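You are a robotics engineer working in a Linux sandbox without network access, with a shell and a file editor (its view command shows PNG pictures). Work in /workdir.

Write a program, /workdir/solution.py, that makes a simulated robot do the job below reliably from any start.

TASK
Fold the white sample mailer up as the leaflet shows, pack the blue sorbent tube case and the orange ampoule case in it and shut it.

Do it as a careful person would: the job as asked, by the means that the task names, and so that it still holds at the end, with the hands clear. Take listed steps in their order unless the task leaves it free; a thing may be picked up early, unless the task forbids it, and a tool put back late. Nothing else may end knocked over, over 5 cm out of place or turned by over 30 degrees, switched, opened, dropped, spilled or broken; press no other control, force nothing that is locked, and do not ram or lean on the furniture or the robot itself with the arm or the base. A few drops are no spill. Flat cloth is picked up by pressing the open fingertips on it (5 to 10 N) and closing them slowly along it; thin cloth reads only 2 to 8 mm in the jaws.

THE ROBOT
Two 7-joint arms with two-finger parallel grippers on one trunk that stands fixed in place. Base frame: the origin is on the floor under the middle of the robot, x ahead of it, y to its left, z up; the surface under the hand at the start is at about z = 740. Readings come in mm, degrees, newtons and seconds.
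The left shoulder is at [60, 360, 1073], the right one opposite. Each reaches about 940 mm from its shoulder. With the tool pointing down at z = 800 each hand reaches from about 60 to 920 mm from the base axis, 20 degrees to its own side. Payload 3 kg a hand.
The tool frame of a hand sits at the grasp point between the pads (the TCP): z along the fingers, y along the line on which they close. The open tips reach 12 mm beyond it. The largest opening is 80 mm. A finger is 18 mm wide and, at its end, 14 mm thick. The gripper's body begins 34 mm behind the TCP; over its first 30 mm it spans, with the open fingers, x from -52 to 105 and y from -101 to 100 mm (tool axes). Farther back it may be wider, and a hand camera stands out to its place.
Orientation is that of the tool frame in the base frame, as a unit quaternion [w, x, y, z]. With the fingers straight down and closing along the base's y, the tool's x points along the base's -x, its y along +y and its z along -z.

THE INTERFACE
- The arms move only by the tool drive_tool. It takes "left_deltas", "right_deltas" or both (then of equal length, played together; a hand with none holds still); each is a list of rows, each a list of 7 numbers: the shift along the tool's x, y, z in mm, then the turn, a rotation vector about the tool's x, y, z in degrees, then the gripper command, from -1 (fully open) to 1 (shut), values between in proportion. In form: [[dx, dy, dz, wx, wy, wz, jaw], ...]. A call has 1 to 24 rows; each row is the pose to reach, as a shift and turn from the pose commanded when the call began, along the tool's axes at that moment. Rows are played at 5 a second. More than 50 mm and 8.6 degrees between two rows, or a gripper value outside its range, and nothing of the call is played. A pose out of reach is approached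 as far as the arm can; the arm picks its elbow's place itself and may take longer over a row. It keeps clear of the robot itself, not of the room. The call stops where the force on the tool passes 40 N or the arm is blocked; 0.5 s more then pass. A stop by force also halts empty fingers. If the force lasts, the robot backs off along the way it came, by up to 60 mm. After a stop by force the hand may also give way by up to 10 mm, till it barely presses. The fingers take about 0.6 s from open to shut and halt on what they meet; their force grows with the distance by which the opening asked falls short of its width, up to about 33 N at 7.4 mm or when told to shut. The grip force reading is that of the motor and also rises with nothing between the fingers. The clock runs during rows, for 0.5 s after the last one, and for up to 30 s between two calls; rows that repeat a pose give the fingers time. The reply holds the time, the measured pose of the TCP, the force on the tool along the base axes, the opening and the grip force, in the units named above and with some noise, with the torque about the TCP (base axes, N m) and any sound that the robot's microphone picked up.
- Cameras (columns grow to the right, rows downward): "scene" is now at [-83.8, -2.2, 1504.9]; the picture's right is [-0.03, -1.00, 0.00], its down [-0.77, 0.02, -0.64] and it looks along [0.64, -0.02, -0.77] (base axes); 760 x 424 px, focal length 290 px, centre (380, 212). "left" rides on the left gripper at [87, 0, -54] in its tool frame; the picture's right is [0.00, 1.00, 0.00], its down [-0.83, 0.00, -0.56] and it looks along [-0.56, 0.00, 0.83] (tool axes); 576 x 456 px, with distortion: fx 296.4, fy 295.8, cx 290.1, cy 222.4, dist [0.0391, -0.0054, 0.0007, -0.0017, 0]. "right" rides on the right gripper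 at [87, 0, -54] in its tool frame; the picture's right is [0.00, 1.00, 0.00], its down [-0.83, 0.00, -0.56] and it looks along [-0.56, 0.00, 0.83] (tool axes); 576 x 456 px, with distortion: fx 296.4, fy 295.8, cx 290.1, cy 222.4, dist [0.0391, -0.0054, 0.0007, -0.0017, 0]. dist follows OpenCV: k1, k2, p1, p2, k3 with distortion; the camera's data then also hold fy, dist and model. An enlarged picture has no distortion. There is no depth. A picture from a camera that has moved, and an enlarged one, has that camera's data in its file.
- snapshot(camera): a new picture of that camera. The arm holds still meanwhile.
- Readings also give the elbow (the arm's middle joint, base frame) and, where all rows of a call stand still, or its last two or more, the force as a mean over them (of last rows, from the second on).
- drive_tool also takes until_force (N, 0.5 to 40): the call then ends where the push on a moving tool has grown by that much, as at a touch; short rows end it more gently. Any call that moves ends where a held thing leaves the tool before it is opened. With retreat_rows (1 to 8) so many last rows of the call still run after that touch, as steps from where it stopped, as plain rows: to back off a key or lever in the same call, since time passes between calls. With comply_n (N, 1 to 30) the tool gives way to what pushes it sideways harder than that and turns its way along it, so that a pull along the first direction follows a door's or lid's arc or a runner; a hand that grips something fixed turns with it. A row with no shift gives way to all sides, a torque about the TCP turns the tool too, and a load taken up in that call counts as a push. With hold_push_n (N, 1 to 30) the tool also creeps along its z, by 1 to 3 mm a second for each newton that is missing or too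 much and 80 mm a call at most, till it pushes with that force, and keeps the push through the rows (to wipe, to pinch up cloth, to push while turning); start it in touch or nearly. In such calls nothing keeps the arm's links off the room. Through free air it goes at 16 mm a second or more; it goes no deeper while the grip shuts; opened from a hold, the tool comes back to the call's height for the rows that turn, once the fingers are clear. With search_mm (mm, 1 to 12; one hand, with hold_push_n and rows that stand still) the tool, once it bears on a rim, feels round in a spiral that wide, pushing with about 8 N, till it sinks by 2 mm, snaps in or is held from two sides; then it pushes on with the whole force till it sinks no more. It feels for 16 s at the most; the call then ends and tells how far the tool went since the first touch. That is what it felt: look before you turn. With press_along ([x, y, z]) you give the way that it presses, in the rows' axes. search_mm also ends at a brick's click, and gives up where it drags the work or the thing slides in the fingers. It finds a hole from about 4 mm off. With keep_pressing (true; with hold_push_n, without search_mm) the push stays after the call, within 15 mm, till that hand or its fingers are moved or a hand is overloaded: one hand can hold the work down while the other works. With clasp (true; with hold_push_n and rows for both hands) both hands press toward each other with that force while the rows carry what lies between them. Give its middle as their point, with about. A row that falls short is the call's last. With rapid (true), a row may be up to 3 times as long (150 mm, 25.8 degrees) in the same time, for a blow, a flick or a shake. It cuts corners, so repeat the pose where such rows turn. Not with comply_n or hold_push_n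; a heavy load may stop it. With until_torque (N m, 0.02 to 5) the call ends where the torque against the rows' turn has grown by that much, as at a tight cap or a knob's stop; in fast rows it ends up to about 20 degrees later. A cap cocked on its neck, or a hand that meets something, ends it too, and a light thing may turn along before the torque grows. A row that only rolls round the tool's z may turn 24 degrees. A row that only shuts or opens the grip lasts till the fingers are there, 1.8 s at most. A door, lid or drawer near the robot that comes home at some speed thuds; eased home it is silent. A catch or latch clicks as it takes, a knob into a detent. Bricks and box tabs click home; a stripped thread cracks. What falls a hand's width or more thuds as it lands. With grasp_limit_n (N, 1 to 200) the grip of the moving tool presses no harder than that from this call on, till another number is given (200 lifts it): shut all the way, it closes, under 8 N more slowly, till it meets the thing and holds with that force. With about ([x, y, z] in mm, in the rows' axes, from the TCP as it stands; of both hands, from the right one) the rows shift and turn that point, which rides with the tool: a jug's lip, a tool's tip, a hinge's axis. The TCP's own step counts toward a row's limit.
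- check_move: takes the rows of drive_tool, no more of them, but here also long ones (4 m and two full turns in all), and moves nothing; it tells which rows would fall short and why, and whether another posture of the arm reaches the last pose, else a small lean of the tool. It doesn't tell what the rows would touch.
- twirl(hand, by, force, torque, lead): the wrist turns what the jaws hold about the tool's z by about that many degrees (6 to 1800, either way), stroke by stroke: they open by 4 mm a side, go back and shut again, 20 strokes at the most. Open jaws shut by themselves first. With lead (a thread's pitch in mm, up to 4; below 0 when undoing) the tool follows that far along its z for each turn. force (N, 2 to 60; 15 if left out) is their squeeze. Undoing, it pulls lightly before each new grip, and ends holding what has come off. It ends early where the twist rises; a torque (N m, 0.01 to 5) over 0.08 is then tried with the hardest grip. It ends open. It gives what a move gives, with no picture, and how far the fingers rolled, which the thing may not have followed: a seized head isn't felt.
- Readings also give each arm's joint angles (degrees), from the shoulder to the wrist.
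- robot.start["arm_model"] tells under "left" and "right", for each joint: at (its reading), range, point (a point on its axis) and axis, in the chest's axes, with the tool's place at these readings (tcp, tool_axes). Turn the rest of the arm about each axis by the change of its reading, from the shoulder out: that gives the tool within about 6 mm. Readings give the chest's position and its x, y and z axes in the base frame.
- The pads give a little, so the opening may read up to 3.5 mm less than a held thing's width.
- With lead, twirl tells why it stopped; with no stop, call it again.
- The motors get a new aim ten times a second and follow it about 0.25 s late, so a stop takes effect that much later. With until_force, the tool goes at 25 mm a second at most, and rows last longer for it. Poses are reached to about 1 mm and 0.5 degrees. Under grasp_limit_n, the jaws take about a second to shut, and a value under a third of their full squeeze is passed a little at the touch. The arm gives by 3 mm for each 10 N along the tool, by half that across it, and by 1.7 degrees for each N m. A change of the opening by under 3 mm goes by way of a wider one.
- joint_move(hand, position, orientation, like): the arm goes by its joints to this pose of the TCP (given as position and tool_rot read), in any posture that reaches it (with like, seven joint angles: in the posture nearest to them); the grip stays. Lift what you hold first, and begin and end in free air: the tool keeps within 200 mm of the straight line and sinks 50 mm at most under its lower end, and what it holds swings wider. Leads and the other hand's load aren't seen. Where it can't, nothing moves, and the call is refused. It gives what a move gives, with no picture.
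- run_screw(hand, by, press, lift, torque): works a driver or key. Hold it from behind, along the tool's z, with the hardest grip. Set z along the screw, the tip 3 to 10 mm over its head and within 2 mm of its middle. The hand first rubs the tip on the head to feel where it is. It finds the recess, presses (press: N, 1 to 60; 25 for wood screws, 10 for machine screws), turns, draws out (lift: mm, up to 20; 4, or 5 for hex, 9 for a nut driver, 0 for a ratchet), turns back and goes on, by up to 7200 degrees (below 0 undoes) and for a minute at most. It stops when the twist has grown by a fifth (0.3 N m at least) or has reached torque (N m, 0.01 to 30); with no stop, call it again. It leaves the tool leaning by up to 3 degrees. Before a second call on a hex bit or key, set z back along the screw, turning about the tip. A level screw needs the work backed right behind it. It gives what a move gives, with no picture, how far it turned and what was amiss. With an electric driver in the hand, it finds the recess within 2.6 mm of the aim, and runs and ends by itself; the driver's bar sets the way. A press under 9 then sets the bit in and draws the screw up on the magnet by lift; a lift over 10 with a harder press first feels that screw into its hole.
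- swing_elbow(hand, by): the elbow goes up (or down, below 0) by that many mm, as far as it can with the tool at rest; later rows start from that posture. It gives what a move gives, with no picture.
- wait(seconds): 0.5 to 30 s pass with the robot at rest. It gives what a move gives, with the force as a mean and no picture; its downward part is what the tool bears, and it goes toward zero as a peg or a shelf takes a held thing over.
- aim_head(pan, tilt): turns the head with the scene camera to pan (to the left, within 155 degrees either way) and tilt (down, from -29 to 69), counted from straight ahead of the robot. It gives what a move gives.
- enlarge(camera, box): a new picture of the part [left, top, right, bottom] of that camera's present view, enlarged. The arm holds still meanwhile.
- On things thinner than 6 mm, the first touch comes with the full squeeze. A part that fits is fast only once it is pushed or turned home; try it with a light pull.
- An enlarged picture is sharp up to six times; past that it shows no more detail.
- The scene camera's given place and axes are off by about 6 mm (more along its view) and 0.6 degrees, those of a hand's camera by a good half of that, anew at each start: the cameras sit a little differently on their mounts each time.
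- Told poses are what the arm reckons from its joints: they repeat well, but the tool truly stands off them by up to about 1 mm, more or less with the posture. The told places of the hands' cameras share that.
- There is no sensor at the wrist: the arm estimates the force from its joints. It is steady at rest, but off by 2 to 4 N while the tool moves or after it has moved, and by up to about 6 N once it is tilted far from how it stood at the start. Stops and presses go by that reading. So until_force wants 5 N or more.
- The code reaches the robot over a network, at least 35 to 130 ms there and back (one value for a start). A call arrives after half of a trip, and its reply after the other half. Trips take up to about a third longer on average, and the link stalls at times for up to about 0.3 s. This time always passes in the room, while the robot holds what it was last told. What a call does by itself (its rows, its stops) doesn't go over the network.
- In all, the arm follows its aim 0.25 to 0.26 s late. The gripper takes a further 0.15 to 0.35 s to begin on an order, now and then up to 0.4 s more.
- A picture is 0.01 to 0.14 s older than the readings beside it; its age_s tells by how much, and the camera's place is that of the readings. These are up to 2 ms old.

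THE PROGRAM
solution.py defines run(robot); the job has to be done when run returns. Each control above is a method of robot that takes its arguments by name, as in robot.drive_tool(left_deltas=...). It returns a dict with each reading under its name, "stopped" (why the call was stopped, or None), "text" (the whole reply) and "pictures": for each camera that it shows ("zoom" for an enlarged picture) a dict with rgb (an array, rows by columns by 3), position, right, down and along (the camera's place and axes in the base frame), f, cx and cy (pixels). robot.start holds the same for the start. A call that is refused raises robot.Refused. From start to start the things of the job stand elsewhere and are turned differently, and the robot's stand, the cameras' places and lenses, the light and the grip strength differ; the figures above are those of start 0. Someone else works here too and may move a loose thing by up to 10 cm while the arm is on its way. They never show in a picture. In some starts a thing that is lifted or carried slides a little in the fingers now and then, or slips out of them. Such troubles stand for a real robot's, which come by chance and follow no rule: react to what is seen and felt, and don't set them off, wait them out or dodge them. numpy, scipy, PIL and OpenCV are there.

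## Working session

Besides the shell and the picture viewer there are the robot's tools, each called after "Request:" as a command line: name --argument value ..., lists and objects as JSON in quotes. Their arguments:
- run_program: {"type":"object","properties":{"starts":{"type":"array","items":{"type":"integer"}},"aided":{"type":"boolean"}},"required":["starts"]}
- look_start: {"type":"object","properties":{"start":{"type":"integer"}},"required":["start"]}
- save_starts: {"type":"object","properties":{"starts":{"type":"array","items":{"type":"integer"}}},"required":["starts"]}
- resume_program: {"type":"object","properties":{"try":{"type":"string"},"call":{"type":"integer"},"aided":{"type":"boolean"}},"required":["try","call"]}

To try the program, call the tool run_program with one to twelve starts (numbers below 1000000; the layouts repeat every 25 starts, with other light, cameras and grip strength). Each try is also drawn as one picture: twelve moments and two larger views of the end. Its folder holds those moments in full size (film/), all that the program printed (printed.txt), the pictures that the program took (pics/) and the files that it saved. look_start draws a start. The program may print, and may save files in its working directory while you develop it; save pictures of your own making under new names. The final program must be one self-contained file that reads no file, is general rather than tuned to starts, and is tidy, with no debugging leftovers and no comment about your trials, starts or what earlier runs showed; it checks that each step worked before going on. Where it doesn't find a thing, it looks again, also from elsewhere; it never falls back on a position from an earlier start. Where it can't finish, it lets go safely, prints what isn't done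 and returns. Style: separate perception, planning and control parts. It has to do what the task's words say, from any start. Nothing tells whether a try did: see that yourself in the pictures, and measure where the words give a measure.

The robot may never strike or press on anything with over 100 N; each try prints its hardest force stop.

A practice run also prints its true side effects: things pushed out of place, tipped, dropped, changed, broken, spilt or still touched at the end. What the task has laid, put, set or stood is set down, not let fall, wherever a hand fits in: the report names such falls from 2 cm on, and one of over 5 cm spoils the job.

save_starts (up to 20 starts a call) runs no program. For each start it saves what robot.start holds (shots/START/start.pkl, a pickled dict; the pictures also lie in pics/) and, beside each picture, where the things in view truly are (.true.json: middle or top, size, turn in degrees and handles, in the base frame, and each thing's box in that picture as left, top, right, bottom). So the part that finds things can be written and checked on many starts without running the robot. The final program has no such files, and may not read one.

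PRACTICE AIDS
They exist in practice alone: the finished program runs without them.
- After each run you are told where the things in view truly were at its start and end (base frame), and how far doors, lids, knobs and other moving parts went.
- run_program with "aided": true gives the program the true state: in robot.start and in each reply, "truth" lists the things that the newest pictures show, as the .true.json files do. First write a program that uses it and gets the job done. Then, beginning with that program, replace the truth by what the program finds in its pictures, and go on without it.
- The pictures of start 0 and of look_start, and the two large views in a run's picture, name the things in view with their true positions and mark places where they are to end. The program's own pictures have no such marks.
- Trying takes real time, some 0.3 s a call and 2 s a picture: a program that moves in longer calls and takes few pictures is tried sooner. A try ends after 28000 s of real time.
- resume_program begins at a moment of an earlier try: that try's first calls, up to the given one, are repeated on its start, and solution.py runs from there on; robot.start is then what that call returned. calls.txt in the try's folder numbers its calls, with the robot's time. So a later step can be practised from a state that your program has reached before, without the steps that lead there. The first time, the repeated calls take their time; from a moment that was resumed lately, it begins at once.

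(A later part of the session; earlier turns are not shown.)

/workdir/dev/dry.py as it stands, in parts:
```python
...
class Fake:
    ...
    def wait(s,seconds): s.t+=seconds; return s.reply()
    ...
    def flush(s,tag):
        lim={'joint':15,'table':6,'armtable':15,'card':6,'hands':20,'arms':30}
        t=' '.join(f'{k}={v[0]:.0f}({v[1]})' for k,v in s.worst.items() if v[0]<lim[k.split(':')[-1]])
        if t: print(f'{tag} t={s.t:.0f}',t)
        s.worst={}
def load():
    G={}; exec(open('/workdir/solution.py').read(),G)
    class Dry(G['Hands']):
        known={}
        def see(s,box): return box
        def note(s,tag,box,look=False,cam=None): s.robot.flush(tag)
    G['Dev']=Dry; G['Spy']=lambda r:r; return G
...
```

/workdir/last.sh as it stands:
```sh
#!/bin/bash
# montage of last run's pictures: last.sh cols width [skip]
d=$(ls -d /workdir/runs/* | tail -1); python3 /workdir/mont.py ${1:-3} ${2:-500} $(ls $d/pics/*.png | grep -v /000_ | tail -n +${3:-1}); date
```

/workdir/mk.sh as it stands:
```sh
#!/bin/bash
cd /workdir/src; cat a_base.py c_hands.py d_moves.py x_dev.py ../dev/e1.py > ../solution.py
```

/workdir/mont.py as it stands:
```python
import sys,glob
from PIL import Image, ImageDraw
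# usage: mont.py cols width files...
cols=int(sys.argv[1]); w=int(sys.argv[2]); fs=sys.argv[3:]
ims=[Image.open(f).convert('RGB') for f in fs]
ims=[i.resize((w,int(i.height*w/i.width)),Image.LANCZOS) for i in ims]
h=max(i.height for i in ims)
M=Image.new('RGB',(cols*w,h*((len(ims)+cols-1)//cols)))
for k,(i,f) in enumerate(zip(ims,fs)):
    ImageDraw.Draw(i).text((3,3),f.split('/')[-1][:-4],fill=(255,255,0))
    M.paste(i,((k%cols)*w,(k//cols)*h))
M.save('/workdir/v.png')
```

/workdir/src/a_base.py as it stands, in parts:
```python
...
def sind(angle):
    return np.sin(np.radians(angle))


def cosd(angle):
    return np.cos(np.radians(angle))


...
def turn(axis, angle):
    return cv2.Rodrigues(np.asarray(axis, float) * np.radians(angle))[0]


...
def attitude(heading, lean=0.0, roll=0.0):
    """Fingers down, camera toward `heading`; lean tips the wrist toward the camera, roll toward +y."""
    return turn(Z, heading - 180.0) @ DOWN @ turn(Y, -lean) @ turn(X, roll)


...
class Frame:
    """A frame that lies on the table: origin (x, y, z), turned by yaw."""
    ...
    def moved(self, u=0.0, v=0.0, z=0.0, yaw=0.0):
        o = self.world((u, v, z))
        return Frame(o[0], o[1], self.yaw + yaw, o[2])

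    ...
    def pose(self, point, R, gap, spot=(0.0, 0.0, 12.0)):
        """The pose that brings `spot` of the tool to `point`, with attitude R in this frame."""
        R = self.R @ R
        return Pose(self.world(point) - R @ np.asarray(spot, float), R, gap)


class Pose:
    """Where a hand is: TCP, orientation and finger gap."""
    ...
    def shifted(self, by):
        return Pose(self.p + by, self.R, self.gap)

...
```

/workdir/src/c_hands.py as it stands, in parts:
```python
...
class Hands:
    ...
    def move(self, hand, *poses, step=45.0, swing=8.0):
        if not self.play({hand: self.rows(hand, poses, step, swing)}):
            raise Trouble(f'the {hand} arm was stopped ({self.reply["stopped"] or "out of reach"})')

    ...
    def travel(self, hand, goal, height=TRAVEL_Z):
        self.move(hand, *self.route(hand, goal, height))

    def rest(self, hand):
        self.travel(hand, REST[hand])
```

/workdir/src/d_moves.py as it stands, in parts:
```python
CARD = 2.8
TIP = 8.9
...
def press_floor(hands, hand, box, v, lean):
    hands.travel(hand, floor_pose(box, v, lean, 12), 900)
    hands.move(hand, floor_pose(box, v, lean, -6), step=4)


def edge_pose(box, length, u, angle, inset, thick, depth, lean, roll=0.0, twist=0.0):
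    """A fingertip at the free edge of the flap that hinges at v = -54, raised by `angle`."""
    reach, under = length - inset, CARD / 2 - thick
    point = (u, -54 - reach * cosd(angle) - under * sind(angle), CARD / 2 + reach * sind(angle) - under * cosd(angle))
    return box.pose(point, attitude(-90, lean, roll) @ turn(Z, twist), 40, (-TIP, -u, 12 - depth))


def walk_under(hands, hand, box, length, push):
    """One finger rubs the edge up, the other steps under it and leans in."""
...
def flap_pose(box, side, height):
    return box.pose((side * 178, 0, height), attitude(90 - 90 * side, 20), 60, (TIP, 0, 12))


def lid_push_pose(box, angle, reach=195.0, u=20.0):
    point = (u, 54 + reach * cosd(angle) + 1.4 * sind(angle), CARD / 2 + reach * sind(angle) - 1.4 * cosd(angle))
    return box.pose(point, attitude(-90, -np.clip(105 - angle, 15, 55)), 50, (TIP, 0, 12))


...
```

```bash
cd /workdir; head -16 $(ls -d runs/* | tail -1)/printed.txt; ./last.sh 4 400 3
```

```text
[11] down t=26 l:e[0.7 0.2 0.2] F[-0.7 -1.9  0.3] g40.0 r:e[0.1 0.5 8.5] F[ 5.5  1.  20. ] g80.0
[12] push t=27 l:e[ 0.3 -2.6  0.5] F[ 2.4 -6.8  2. ] g40.3 r:e[0.1 0.5 8.5] F[ 5.4  1.4 19.4] g80.0
[13] lift t=29 l:e[ 0.2 -2.7 -0.3] F[-1.3 -4.7 -1.2] g39.8 r:e[-0.2  0.6  8.5] F[ 5.   1.5 20.1] g80.0
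[14] lean t=31 l:e[-0.5 -3.6 -0.1] F[ -0.2 -10.3  -2.2] g39.9 r:e[-0.4  1.1  8.5] F[ 4.3  4.9 19.8] g80.0
[18] second hold t=39 l:e[ 0.6 -0.2  0.4] F[ 1.3 -1.   1.4] g40.0 r:e[0.1 1.  6.5] F[ 5.9  1.3 16.7] g80.0
      box [-1.   0.6] -0.1 z1 tilt0 F=48 ?lt,li,rt,ri
[21] 145 t=52 l:e[-0.6 -2.8  1.8] F[ 1.1 -6.8  4.2] g40.1 r:e[-1.1  1.8  6.6] F[ 4.3  4.4 16.8] g80.0
      box [-1.8  1.4] -0.6 z1 tilt0 F=141 lfe=-9 rfe=-9 ?lt,li,rt,ri
[24] front up t=56 l:e[ 0.3  0.5 -0.1] F[-0.5  0.1  2.4] g40.0 r:e[ 0.7  0.3 -0.2] F[-0.1 -0.2 -0.4] g80.0
      box [-1.5  1.1] -0.1 z1 tilt0 F=83 ?lt,li,rt,ri
[31] pinched t=71 l:e[-0.1  0.4 -0.6] F[0.3 0.9 1.9] g2.8 r:e[0.5 0.5 0.1] F[-0.7 -0.7 -3.9] g50.0
      box [-0.3  0.5] 0.1 z1 tilt0 F=83 ?rbe,rt,ri,lw
[33] tilted t=73 l:e[ 0.2  0.5 -0.2] F[ 0.1 -1.1  1. ] g2.8 r:e[0.4 0.6 0.1] F[ 0.5 -1.8 -3.4] g50.0
      box [ 0.5 -0.5] 0.0 z2 tilt0 F=57 ?rbe,rt,ri,lw
[38] resting t=80 l:e[-0.3 -0.1 -0.4] F[-0.8 -0.6  0.4] g39.7 r:e[0.4 0.8 0.6] F[-1.7  0.6 -4. ] g50.0
      box [ 0.2 -0.1] 0.1 z1 tilt0 F=74 ?lbe,rbe,rt,ri
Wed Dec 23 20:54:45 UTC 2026
```

View /workdir/v.png

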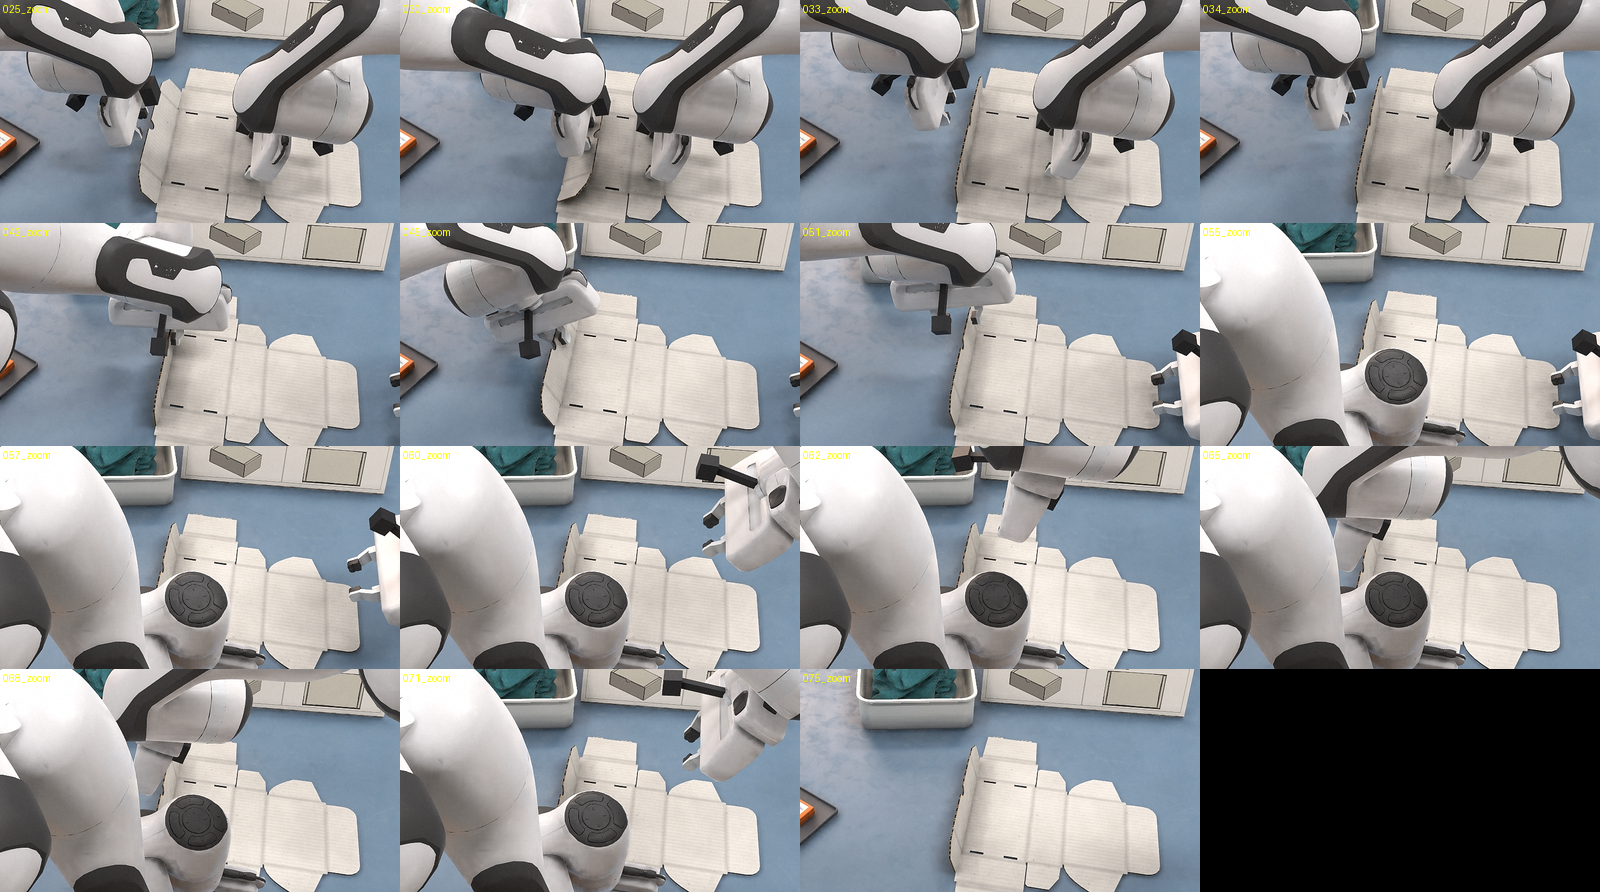

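```bash
cd /workdir; python3 - <<'E'
s=open('src/d_moves.py').read()
s=s.replace("""    return box.pose(point, attitude(-90, lean, roll) @ turn(Z, twist), 40, (-TIP, -u, 12 - depth))
""","""    pose = box.pose(point, attitude(-90, lean, roll) @ turn(Z, twist), 40, (-TIP, -u, 12 - depth))
    return Pose(pose.p, pose.R @ turn(Z, 180), 40) if length > 100 else pose
""")
s=s[:s.index('def lid_push_pose')]+'''def lid_push_pose(box, angle, reach=198.0):
    point = (0, 54 + reach * cosd(angle) + 1.4 * sind(angle), CARD / 2 + reach * sind(angle) - 1.4 * cosd(angle))
    return box.pose(point, attitude(-90, -np.clip(105 - angle, 15, 58)), 40, (TIP, 0, 12))


def raise_back(hands, box):
    back = box.moved(yaw=180)
    hands.travel('right', edge_pose(back, 215.5, 0, 0, -8, 0, 0, 0).shifted(Z * 120), 880)
    press_floor(hands, 'left', back, 10, 15)
    box = hands.see(box)
    back = box.moved(yaw=180)
    start = walk_under(hands, 'right', back, 215.5, 1.5)
    hands.move('right', *[edge_pose(back, 215.5, -34, a, 1, 1, 7.1, lean)
                          for a, lean in zip(np.linspace(start, 10, 7)[1:], np.linspace(20, 58, 7)[1:])])
    hands.note('leaning', box, True)
    hands.move('right', edge_pose(back, 215.5, -34, 10, 1, 1, 22, 58), step=4)
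    hands.note('under', box, True)
    for part in (range(11, 36, 3), range(39, 80, 4)):
        hands.move('right', *[lid_push_pose(box, a, np.interp(a, (10, 35), (195, 198))) for a in part])
        hands.note(part[-1], box, True)
    hands.move('right', *[lid_push_pose(box, a) for a in range(71, 22, -8)])
    hands.move('left', hands.at['left'].shifted(Z * 15), step=5)
    hands.note('free', box, True)
    hands.travel('left', flap_pose(box, 1, 12), 880)
    hands.move('left', flap_pose(box, 1, -6), step=4)
    hands.note('held', box, True)
    for part in (range(29, 80, 5), range(83, 112, 4), range(114, 147, 4)):
        hands.move('right', *[lid_push_pose(box, a) for a in part])
        hands.note(part[-1], box, True)
    hands.wait(8)
    hands.note('held', box, True)
    hands.move('right', *[lid_push_pose(box, a) for a in range(139, 70, -7)])
    hands.move('left', hands.at['left'].shifted(Z * 15), step=5)
    hands.note('back up', box, True)


'''
open('src/d_moves.py','w').write(s)
E
cat > dev/e1.py <<'E'
def job(H):
    H.at['left'].gap=40
    H.B=B=H.see(Frame(620,-160,-193))
    raise_back(H,B)
    H.rest('right'); H.rest('left')
    H.note('end',B,True)
E
./mk.sh; cat > dev/dry_from.py <<'E'
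from dry import *
import pickle,sys
L=pickle.load(open(f'/workdir/runs/{sys.argv[1]}/log.pkl','rb')); r0=[r for r in L if r['n']<=int(sys.argv[2])][-1]
G=load(); r=Fake(r0); G['job'](G['Dev'](r)); r.flush('end'); print(r.t)
E
python3 dev/dry_from.py 028_start0 24; sed -n 22,26p runs/028_start0/calls.txt
```

```text
under t=23 r:table=5(block)
146 t=46 r:joint=14(q7)
back up t=58 r:joint=15(q7)
67.0
22 52.5 s enlarge
23 54.9 s drive_tool
24 56.1 s drive_tool
25 56.2 s enlarge
26 56.3 s enlarge
```

Request:
resume_program --try "028_start0" --call 24 --aided true

```text
start 0: the program ran to its end; ended at 75 s after 13 calls; force stops 1, the hardest at 40 N; side effects: sample mailer is still touched; picture: runs/029_start0/film.png
truly, at the start (base frame, mm): white sample mailer middle [546.0, -134.0, 741.0], turned -93.0 degrees; blue sorbent tube case middle [584.0, 268.0, 752.0], turned 52.0 degrees; white sample mailer inside top [550.0, -134.0, 743.0], turned -93.0 degrees; orange ampoule case middle [650.0, 215.0, 752.0], turned 52.0 degrees; grey post tray middle [617.0, 242.0, 744.0], turned 52.0 degrees; white sample mailer right back ear middle [621.0, -252.0, 741.0], turned to 0.0 degrees (shut 90.0, open 0.0); white sample mailer right outer wall middle [538.0, -257.0, 741.0], turned to -0.0 degrees (shut 90.0, open 0.0); white sample mailer right wall top middle [536.0, -290.0, 741.0], turned to 0.0 degrees (shut 90.0, open 0.0); white sample mailer right lid wing middle [705.0, -247.0, 741.0], turned to 0.0 degrees (shut 90.0, open 0.0); white sample mailer right inner wall middle [534.0, -322.0, 741.0], turned to 0.0 degrees (shut 90.0, open 0.0); white sample mailer back wall middle [629.0, -139.0, 741.0], turned to -0.0 degrees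 (shut 90.0, open 0.0); white sample mailer left inner wall middle [557.0, 54.0, 741.0], turned to 0.0 degrees (shut 90.0, open 0.0); white sample mailer right front ear middle [457.0, -242.0, 741.0], turned to -0.0 degrees (shut 90.0, open 0.0); white sample mailer lid middle [711.0, -144.0, 741.0], turned to -0.0 degrees (shut 90.0, open 0.0); white sample mailer left wall top middle [555.0, 22.0, 741.0], turned to 0.0 degrees (shut 90.0, open 0.0); white sample mailer front wall middle [462.0, -129.0, 741.0], turned to 0.0 degrees (shut 90.0, open 0.0)
truly, at the end (base frame, mm): white sample mailer middle [624.0, -157.0, 741.0], turned 166.0 degrees; blue sorbent tube case middle [584.0, 268.0, 752.0], turned 52.0 degrees; white sample mailer inside top [623.0, -161.0, 743.0], turned 166.0 degrees; orange ampoule case middle [650.0, 215.0, 752.0], turned 52.0 degrees; white sample mailer tuck flap middle [565.0, -393.0, 742.0], turned to -0.0 degrees (shut 90.0, open 0.0); white sample mailer front wall middle [638.0, -101.0, 770.0], turned to 83.0 degrees (shut 90.0, open 0.0); white sample mailer back wall middle [604.0, -238.0, 741.0], turned to -0.0 degrees (shut 90.0, open 0.0); white sample mailer lid middle [584.0, -317.0, 742.0], turned to 0.2 degrees (shut 90.0, open 0.0); white sample mailer left outer wall middle [743.0, -186.0, 742.0], turned to 0.1 degrees (shut 90.0, open 0.0); white sample mailer right outer wall middle [504.0, -127.0, 742.0], turned to 0.2 degrees (shut 90.0, open 0.0); white sample mailer left front ear middle [748.0, -128.0, 769.0], turned to -0.9 degrees (shut 90.0, open 0.0); white sample mailer right front ear middle [527.0, -73.0, 769.0], turned to -0.9 degrees (shut 90.0, open 0.0); white sample mailer left back ear middle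 [714.0, -264.0, 742.0], turned to 0.1 degrees (shut 90.0, open 0.0); white sample mailer right back ear middle [494.0, -209.0, 742.0], turned to 0.2 degrees (shut 90.0, open 0.0); white sample mailer right lid wing middle [483.0, -293.0, 742.0], turned to 0.1 degrees (shut 90.0, open 0.0); white sample mailer left wall top middle [775.0, -194.0, 742.0], turned to 0.0 degrees (shut 90.0, open 0.0)
truly, parts that move: white sample mailer right back ear turns from 90 (shut) to 0 (open) degrees: 0 at the start, 0 to 0.2 on the way, 0.2 at the end; white sample mailer right outer wall turns from 90 (shut) to 0 (open) degrees: -0 at the start, -0 to 0.2 on the way, 0.2 at the end; white sample mailer right wall top turns from 90 (shut) to 0 (open) degrees: 0 at the start, 0 to 0 on the way, -0 at the end; white sample mailer right lid wing turns from 90 (shut) to 0 (open) degrees: 0 at the start, 0 to 0.1 on the way, 0.1 at the end; white sample mailer right inner wall turns from 90 (shut) to 0 (open) degrees: 0 at the start, 0 to 0 on the way, -0 at the end; white sample mailer back wall turns from 90 (shut) to 0 (open) degrees: -0 at the start, -0 to 1.3 on the way, -0 at the end; white sample mailer left inner wall turns from 90 (shut) to 0 (open) degrees: 0 at the start, 0 to 0 on the way, 0 at the end; white sample mailer right front ear turns from 90 (shut) to 0 (open) degrees: -0 at the start, -9 to 0.1 on the way, -0.9 at the end
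[9] down t=70 l:e[ 2.  -0.1  8.9] F[-4.   1.  13.9] g80.0 r:e[ 0.3 -1.   0.5] F[-0.8 -0.6  0.1] g40.0
[10] push t=72 l:e[ 2.  -0.1  8.9] F[-3.4  0.8 14. ] g80.0 r:e[ 0.2 -1.9  0.7] F[ 1.6 -2.7 -1.9] g40.1
[11] lift t=73 l:e[ 2.1 -0.1  8.9] F[-3.1  0.1 13.3] g80.0 r:e[ 0.2 -1.8  1.2] F[-0.  -1.6  1.4] g40.1
   > 12 stopped in row 6 (left hand): the force on the tool passed its limit at 40 N (the readings are from after the stop); the commanded pose is now the measured one
TROUBLE the right arm was stopped (stopped in row 6 (left hand): the force on the tool passed its limit at 40 N (the readings are from after the stop); the commanded pose is now the measured one)
[12] trouble t=75 l:e[-2.5  0.8  9.3] F[1.1 0.7 1. ] g80.0 r:e[0. 0. 0.] F[-0.4  2.1 -0.5] g40.0
      box [-2.8 -2.9] -0.5 z0 tilt0 F=83 ?li,rt,ri,lw
```

```bash
cd /workdir; head -12 $(ls -d runs/* | tail -1)/printed.txt; ./last.sh 5 320 3
```

```text
[9] down t=70 l:e[ 2.  -0.1  8.9] F[-4.   1.  13.9] g80.0 r:e[ 0.3 -1.   0.5] F[-0.8 -0.6  0.1] g40.0
[10] push t=72 l:e[ 2.  -0.1  8.9] F[-3.4  0.8 14. ] g80.0 r:e[ 0.2 -1.9  0.7] F[ 1.6 -2.7 -1.9] g40.1
[11] lift t=73 l:e[ 2.1 -0.1  8.9] F[-3.1  0.1 13.3] g80.0 r:e[ 0.2 -1.8  1.2] F[-0.  -1.6  1.4] g40.1
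   > 12 stopped in row 6 (left hand): the force on the tool passed its limit at 40 N (the readings are from after the stop); the commanded pose is now the measured one
TROUBLE the right arm was stopped (stopped in row 6 (left hand): the force on the tool passed its limit at 40 N (the readings are from after the stop); the commanded pose is now the measured one)
[12] trouble t=75 l:e[-2.5  0.8  9.3] F[1.1 0.7 1. ] g80.0 r:e[0. 0. 0.] F[-0.4  2.1 -0.5] g40.0
      box [-2.8 -2.9] -0.5 z0 tilt0 F=83 ?li,rt,ri,lw
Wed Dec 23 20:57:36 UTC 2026
```

View /workdir/v.png

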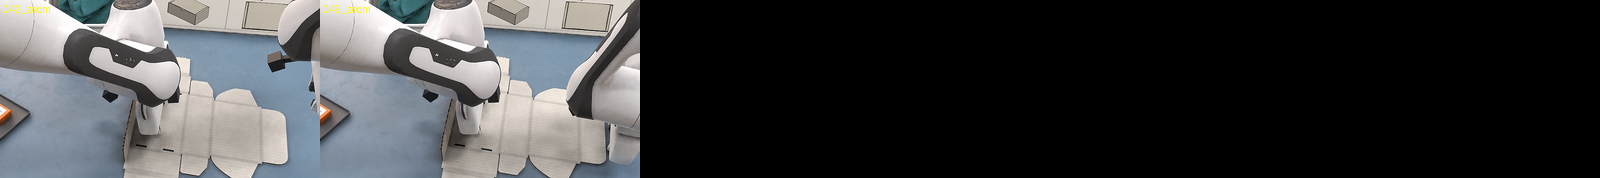

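```bash
cd /workdir && ls && cat src/a_base.py && cat src/c_hands.py
```

```text
dev
last.sh
mk.sh
mont.py
ov.png
pics
runs
shots
solution.py
src
start0
v.png
v2.png
vis.py
import numpy as np
import cv2
from scipy.spatial.transform import Rotation

HANDS = ('left', 'right')
X, Y, Z = np.eye(3)
DOWN = np.diag([-1.0, 1.0, -1.0])


class Trouble(Exception):
    """A step could not be done."""


def vec(*parts):
    return np.array(parts, float)


def sind(angle):
    return np.sin(np.radians(angle))


def cosd(angle):
    return np.cos(np.radians(angle))


def wrap(angle, middle=0.0):
    return (angle - middle + 180.0) % 360.0 - 180.0 + middle


def turn(axis, angle):
    return cv2.Rodrigues(np.asarray(axis, float) * np.radians(angle))[0]


def other(hand):
    return 'left' if hand == 'right' else 'right'


def attitude(heading, lean=0.0, roll=0.0):
    """Fingers down, camera toward `heading`; lean tips the wrist toward the camera, roll toward +y."""
    return turn(Z, heading - 180.0) @ DOWN @ turn(Y, -lean) @ turn(X, roll)


def attitude_angles(R):
    heading, lean, roll = Rotation.from_matrix(R @ DOWN).as_euler('ZYX', degrees=True)
    return vec(heading + 180.0, -lean, -roll)


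class Frame:
    """A frame that lies on the table: origin (x, y, z), turned by yaw."""

    def __init__(self, x, y, yaw, z=740.0):
        self.o, self.yaw, self.R = vec(x, y, z), float(yaw), turn(Z, yaw)

    def world(self, p):
        return self.o + np.asarray(p, float) @ self.R.T

    def local(self, p):
        return (np.asarray(p, float) - self.o) @ self.R

    def moved(self, u=0.0, v=0.0, z=0.0, yaw=0.0):
        o = self.world((u, v, z))
        return Frame(o[0], o[1], self.yaw + yaw, o[2])

    def toward(self, goal, part):
        o = self.o + (goal.o - self.o) * part
        return Frame(o[0], o[1], self.yaw + (goal.yaw - self.yaw) * part, o[2])

    def pose(self, point, R, gap, spot=(0.0, 0.0, 12.0)):
        """The pose that brings `spot` of the tool to `point`, with attitude R in this frame."""
        R = self.R @ R
        return Pose(self.world(point) - R @ np.asarray(spot, float), R, gap)


class Pose:
    """Where a hand is: TCP, orientation and finger gap."""

    def __init__(self, p, R, gap):
        self.p, self.R, self.gap = np.asarray(p, float), R, float(gap)

    def shifted(self, by):
        return Pose(self.p + by, self.R, self.gap)

    def backed(self, distance):
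        return self.shifted(-distance * self.R[:, 2])

    def opened(self, gap):
        return Pose(self.p, self.R, gap)


SHOULDER = {'left': vec(60, 360, 1073), 'right': vec(60, -360, 1073)}
REST = {'left': Pose((430, 330, 1040), DOWN, 80), 'right': Pose((430, -480, 1040), DOWN, 80)}
TRAVEL_Z = 1010.0


def between(start, end, step=45.0, swing=8.0):
    """Rows on the straight way from one pose to another."""
    spin = Rotation.from_matrix(start.R.T @ end.R).as_rotvec()
    count = int(max(1, np.ceil(np.linalg.norm(end.p - start.p) / step),
                    np.ceil(np.degrees(np.linalg.norm(spin)) / swing)))
    return [Pose(start.p + (end.p - start.p) * k / count,
                 start.R @ Rotation.from_rotvec(spin * k / count).as_matrix(), end.gap)
            for k in range(1, count + 1)]


def wrist_angles(hand, pose):
    """Heading, lean and roll, with the heading counted within the range of the wrist."""
    angles = attitude_angles(pose.R)
    reach = pose.p - 200.0 * pose.R[:, 2] - SHOULDER[hand]
    middle = 180.0 + np.degrees(np.arctan2(reach[1], reach[0])) + (45.0 if hand == 'right' else -45.0)
    angles[0] = wrap(angles[0], middle)
    return angles


class Hands:
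    """Drives the arms through lists of poses and keeps track of what was commanded."""

    def __init__(self, robot):
        self.robot, self.reply = robot, robot.start
        self.at = {hand: self.measured(hand) for hand in HANDS}

    def measured(self, hand):
        w, x, y, z = self.reply[hand + '_tool_rot']
        return Pose(self.reply[hand + '_position'], Rotation.from_quat([x, y, z, w]).as_matrix(),
                    min(80.0, self.reply[hand + '_finger_gap']))

    def force(self, hand):
        return np.array(self.reply[hand + '_force'], float)

    def gap(self, hand):
        return self.reply[hand + '_finger_gap']

    def play(self, paths, **options):
        """Plays rows for one or both hands; tells whether they ran to their end."""
        count = max(len(rows) for rows in paths.values())
        paths = {hand: rows + rows[-1:] * (count - len(rows)) for hand, rows in paths.items()}
        for first in range(0, count, 24):
            part = {hand: rows[first:first + 24] for hand, rows in paths.items()}
            deltas = {hand + '_deltas': [self._delta(self.at[hand], row) for row in rows]
                      for hand, rows in part.items()}
            self.reply = self.robot.drive_tool(**deltas, **options)
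            whole = True
            for hand, rows in part.items():
                self.at[hand] = rows[-1]
                if self.reply['stopped'] or f'{hand} hand out of reach' in self.reply['text']:
                    self.at[hand] = self.measured(hand).opened(rows[-1].gap)
                    whole = False
            if not whole:
                return False
        return True

    @staticmethod
    def _delta(start, row):
        spin = Rotation.from_matrix(start.R.T @ row.R).as_rotvec(degrees=True)
        jaw = np.clip(1.0 - row.gap / 40.0, -1.0, 1.0)
        return [float(value) for value in (*(start.R.T @ (row.p - start.p)), *spin, jaw)]

    def rows(self, hand, poses, step=45.0, swing=8.0):
        rows, last = [], self.at[hand]
        for pose in poses:
            rows += between(last, pose, step, swing)
            last = pose
        return rows

    def move(self, hand, *poses, step=45.0, swing=8.0):
        if not self.play({hand: self.rows(hand, poses, step, swing)}):
            raise Trouble(f'the {hand} arm was stopped ({self.reply["stopped"] or "out of reach"})')

    def grip(self, hand, gap):
        self.move(hand, *[self.at[hand].opened(gap)] * 4)
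        return self.gap(hand)

    def wait(self, seconds):
        self.reply = self.robot.wait(seconds=seconds)

    def route(self, hand, goal, height=TRAVEL_Z):
        """Up, across and down to `goal`, turning the way that the wrist allows."""
        start = self.at[hand]
        high = start.shifted(Z * max(0.0, height - start.p[2]))
        over = goal.shifted(Z * max(0.0, height - goal.p[2]))
        first, last = wrist_angles(hand, high), wrist_angles(hand, over)
        count = int(max(1, np.ceil(np.linalg.norm(over.p - high.p) / 45.0),
                        np.ceil(np.linalg.norm(last - first) / 7.5)))
        across = [Pose(high.p + (over.p - high.p) * k / count, attitude(*(first + (last - first) * k / count)),
                       goal.gap) for k in range(1, count + 1)]
        return [high, *across, goal]

    def travel(self, hand, goal, height=TRAVEL_Z):
        self.move(hand, *self.route(hand, goal, height))

    def rest(self, hand):
        self.travel(hand, REST[hand])
```

```bash
cd /workdir && cat src/d_moves.py && cat src/x_dev.py && cat dev/e1.py && cat mk.sh last.sh
```

```text
CARD = 2.8
TIP = 8.9
SLOT_U = 86.75


def slot_pose(box, side, way, height, lean=-25.0):
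    return box.pose((side * SLOT_U - way * 0.9 * np.sign(lean), 0, height), attitude(90 - 90 * way, lean), 43.5,
                    (np.sign(lean) * TIP, 0, 12))


def slide_blank(hands, hand, box, goal, side, way, lean=-25.0):
    hands.travel(hand, slot_pose(box, side, way, 12, lean), 900)
    hands.move(hand, slot_pose(box, side, way, -2, lean), step=4)
    count = int(max(abs(goal.yaw - box.yaw) / 5, np.linalg.norm(goal.o - box.o) / 10)) + 1
    hands.move(hand, *[slot_pose(box.toward(goal, k / count), side, way, -2, lean) for k in range(1, count + 1)])
    hands.move(hand, slot_pose(goal, side, way, 10, lean), step=5)


def floor_pose(box, v, lean, height):
    """Open fingers on the floor panel, leaning toward +v."""
    return box.pose((0, v, height), attitude(90, lean), 80, (TIP, 0, 12))


def press_floor(hands, hand, box, v, lean):
    hands.travel(hand, floor_pose(box, v, lean, 12), 900)
    hands.move(hand, floor_pose(box, v, lean, -6), step=4)


def edge_pose(box, length, u, angle, inset, thick, depth, lean, roll=0.0, twist=0.0):
    """A fingertip at the free edge of the flap that hinges at v = -54, raised by `angle`."""
    reach, under = length - inset, CARD / 2 - thick
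    point = (u, -54 - reach * cosd(angle) - under * sind(angle), CARD / 2 + reach * sind(angle) - under * cosd(angle))
    pose = box.pose(point, attitude(-90, lean, roll) @ turn(Z, twist), 40, (-TIP, -u, 12 - depth))
    return Pose(pose.p, pose.R @ turn(Z, 180), 40) if length > 100 else pose


def walk_under(hands, hand, box, length, push):
    """One finger rubs the edge up, the other steps under it and leans in."""
    def step(u, rise, depth, lean, roll, twist):
        return edge_pose(box, length, u, rise * 58.5 / length, push, min(rise / 7, 2), depth, lean, roll, twist)
    start = edge_pose(box, length, 34, 0, -8, 0, 0, 0, 0, -3)
    hands.travel(hand, start.shifted(Z * 12), 900)
    hands.move(hand, start, step=4)
    hands.note('down', box)
    hands.move(hand, step(34, 0, 0, 0, 0, -3), step=2)
    hands.note('push', box)
    hands.move(hand, *[step(34, rise, 0, 0, 0.85 * rise, -3) for rise in (1, 3, 5, 7)])
    hands.note('lift', box)
    hands.move(hand, step(34, 7, 0, 0, 6, -1.5), step(34, 7, 0, 0, 6, 0),
               step(-34, 7, 7.1, 0, 6, 1.5), step(-34, 7, 7.1, 0, 6, 3),
               *[step(-34, rise, 7.1, lean, roll, twist)
                 for rise, lean, roll, twist in ((8, 3, 3, 3), (10, 8, 0, 3), (13, 14, 0, 1.5), (16, 20, 0, 0))])
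    hands.note('lean', box)
    return 16 * 58.5 / length


def raise_front(hands, box):
    def arc(*angles):
        return [edge_pose(box, 58.5, 0, a, 8, 0, 0, 20) for a in angles]
    press_floor(hands, 'right', box, 10, 20)
    box = hands.see(box)
    start = walk_under(hands, 'left', box, 58.5, 3)
    away = edge_pose(box, 58.5, 0, 45, -8, 0, 8, 20)
    hands.move('left', *[edge_pose(box, 58.5, -34, a, 2, 2, 7.1, 20) for a in np.arange(start + 4, 61, 5)],
               *arc(*range(70, 106, 5), 90, 75), away)
    hands.move('right', hands.at['right'].shifted(Z * 15), step=5)
    hands.move('right', floor_pose(box, 95, 15, 12))
    hands.move('right', floor_pose(box, 95, 15, -4), step=4)
    hands.note('second hold', box, True)
    hands.move('left', edge_pose(box, 58.5, -34, 50, 2, 2, 7.1, 20), edge_pose(box, 58.5, -34, 60, 2, 2, 7.1, 20),
               *arc(*range(70, 146, 5)))
    hands.wait(8)
    hands.note('145', box, True)
    hands.move('left', *arc(*range(135, 74, -10)), arc(70)[0].shifted(box.R @ vec(0, -15, 30)))
    hands.move('right', hands.at['right'].shifted(Z * 15), step=5)
    hands.note('front up', box, True)


def wall_pose(box, u, heading, angle, gap, lean=0.0, reach=33.0):
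    """Fingers astride the front wall, which stands at `angle`."""
    point = (u, -54 - reach * cosd(angle), CARD / 2 + reach * sind(angle))
    return box.pose(point, turn(X, 90 - angle) @ attitude(heading, lean), gap)


def pinch_front(hands, hand, box, u, heading, angle, lean=0.0):
    hands.travel(hand, wall_pose(box, u, heading, angle, 40, lean).backed(45), 900)
    hands.move(hand, wall_pose(box, u, heading, angle, 40, lean), step=15)
    if not 1.0 < hands.grip(hand, 0) < 6.0:
        raise Trouble('the front wall is not in the fingers')


def flap_pose(box, side, height):
    return box.pose((side * 178, 0, height), attitude(90 - 90 * side, 20), 60, (TIP, 0, 12))


def lid_push_pose(box, angle, reach=198.0):
    point = (0, 54 + reach * cosd(angle) + 1.4 * sind(angle), CARD / 2 + reach * sind(angle) - 1.4 * cosd(angle))
    return box.pose(point, attitude(-90, -np.clip(105 - angle, 15, 58)), 40, (TIP, 0, 12))


def raise_back(hands, box):
    back = box.moved(yaw=180)
    hands.travel('right', edge_pose(back, 215.5, 0, 0, -8, 0, 0, 0).shifted(Z * 120), 880)
    press_floor(hands, 'left', back, 10, 15)
    box = hands.see(box)
    back = box.moved(yaw=180)
    start = walk_under(hands, 'right', back, 215.5, 1.5)
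    hands.move('right', *[edge_pose(back, 215.5, -34, a, 1, 1, 7.1, lean)
                          for a, lean in zip(np.linspace(start, 10, 7)[1:], np.linspace(20, 58, 7)[1:])])
    hands.note('leaning', box, True)
    hands.move('right', edge_pose(back, 215.5, -34, 10, 1, 1, 22, 58), step=4)
    hands.note('under', box, True)
    for part in (range(11, 36, 3), range(39, 80, 4)):
        hands.move('right', *[lid_push_pose(box, a, np.interp(a, (10, 35), (195, 198))) for a in part])
        hands.note(part[-1], box, True)
    hands.move('right', *[lid_push_pose(box, a) for a in range(71, 22, -8)])
    hands.move('left', hands.at['left'].shifted(Z * 15), step=5)
    hands.note('free', box, True)
    hands.travel('left', flap_pose(box, 1, 12), 880)
    hands.move('left', flap_pose(box, 1, -6), step=4)
    hands.note('held', box, True)
    for part in (range(29, 80, 5), range(83, 112, 4), range(114, 147, 4)):
        hands.move('right', *[lid_push_pose(box, a) for a in part])
        hands.note(part[-1], box, True)
    hands.wait(8)
    hands.note('held', box, True)
    hands.move('right', *[lid_push_pose(box, a) for a in range(139, 70, -7)])
    hands.move('left', hands.at['left'].shifted(Z * 15), step=5)
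    hands.note('back up', box, True)


np.set_printoptions(precision=1, suppress=True, linewidth=200)
SH={'front wall':'F','back wall':'B','lid':'L','tuck flap':'T','left front ear':'lfe','right front ear':'rfe','left back ear':'lbe','right back ear':'rbe','left outer wall':'lo','left wall top':'lt','left inner wall':'li','right outer wall':'ro','right wall top':'rt','right inner wall':'ri','left lid wing':'lw','right lid wing':'rw'}
class Spy:
    def __init__(s,robot): s.r=robot; s.start=robot.start; s.n=0; s.log=[]; s.Refused=robot.Refused; s.t=0
    def __getattr__(s,name):
        def call(**kw):
            r=getattr(s.r,name)(**kw); s.n+=1; s.t=r.get('t',s.t)
            if name in('drive_tool','wait'):
                s.log.append({k:v for k,v in r.items() if k not in('truth','pictures')}|{'n':s.n})
                for l in r['text'].split('\n'):
                    if l and not l.startswith(('t:','left_','right_','chest','head','left joints allow','right joints allow','stops so')): print('   >',s.n,l[:200])
            return r
        return call
class Dev(Hands):
    known={}
    def look(s,box,zoom=True,cam='scene'):
        if zoom and cam=='scene':
            c=s.robot.start['pictures']['scene'] if 'scene' in (s.robot.start.get('pictures') or {}) else None
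            if c is None:
                if not hasattr(s,'c0'): s.c0=s.robot.snapshot(camera='scene')['pictures']['scene']
                c=s.c0
            d=box.o+Z*60-c['position']; z=d@c['along']; x,y=c['cx']+c['f']*(d@c['right'])/z,c['cy']+c['f']*(d@c['down'])/z
            r=s.robot.enlarge(camera='scene',box=[int(x-85),int(y-60),int(x+85),int(y+50)])
        else: r=s.robot.snapshot(camera=cam)
        s.T={t['name'].replace('white sample mailer ',''):t for t in (r.get('truth') or [])}
        s.known.update({v:s.T[k]['now'] for k,v in SH.items() if k in s.T})
        return s.T
    def frame(s,box):
        T=s.T; m=T.get('white sample mailer')
        if not m: return box
        yaws=[m['yaw']]; 
        for k,a in(('front wall',180),('back wall',0),('right outer wall',90),('left outer wall',-90),('lid',0),('right inner wall',90),('left inner wall',-90)):
            if k in T: yaws+=[wrap(np.degrees(np.arctan2(T[k]['axis'][1],T[k]['axis'][0]))+a,m['yaw'])]*2
        yaw=np.mean(yaws); R=turn(Z,yaw); C=[vec(*m['centre'])]
        for k,p in(('front wall',(0,-54,0)),('back wall',(0,54,0)),('right outer wall',(93.2,0,0)),('left outer wall',(-93.2,0,0))):
            if k in T: C.append(vec(*T[k]['pivot'])-R@vec(*p))
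        c=np.mean(C,0); return Frame(c[0],c[1],wrap(yaw,box.yaw))
    def see(s,box):
        s.look(box); return s.frame(box)
    def note(s,tag,box,look=False,cam='scene'):
        t=f"[{s.robot.n}] {tag} t={s.robot.t:.0f} "+' '.join(f"{h[0]}:e{(s.measured(h).p-s.at[h].p)@box.R} F{s.force(h)@box.R} g{s.gap(h):.1f}" for h in HANDS if s.at[h].p[2]<1000)
        if look:
            T=s.look(box,cam=cam); m=T.get('white sample mailer'); f=s.frame(box)
            t+=f"\n      box {box.local(f.o)[:2]} {f.yaw-box.yaw:.1f} z{m['centre'][2]-741:.0f} tilt{m['tilt']} " if m else '\n      box unseen '
            t+=' '.join(f"{v}={T[k]['now']:.0f}" for k,v in SH.items() if k in T and abs(T[k]['now'])>=1)+' ?'+','.join(v for k,v in SH.items() if k not in T)
        print(t)
def run(robot):
    import pickle
    H=Dev(Spy(robot))
    try: job(H)
    except Trouble as e:
        print('TROUBLE',e); H.note('trouble',getattr(H,'B',Frame(580,-200,-90)),True)
    pickle.dump(H.robot.log,open('log.pkl','wb'))
def job(H):
    H.at['left'].gap=40
    H.B=B=H.see(Frame(620,-160,-193))
    raise_back(H,B)
    H.rest('right'); H.rest('left')
    H.note('end',B,True)
#!/bin/bash
cd /workdir/src; cat a_base.py c_hands.py d_moves.py x_dev.py ../dev/e1.py > ../solution.py
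#!/bin/bash
# montage of last run's pictures: last.sh cols width [skip]
d=$(ls -d /workdir/runs/* | tail -1); python3 /workdir/mont.py ${1:-3} ${2:-500} $(ls $d/pics/*.png | grep -v /000_ | tail -n +${3:-1}); date
```

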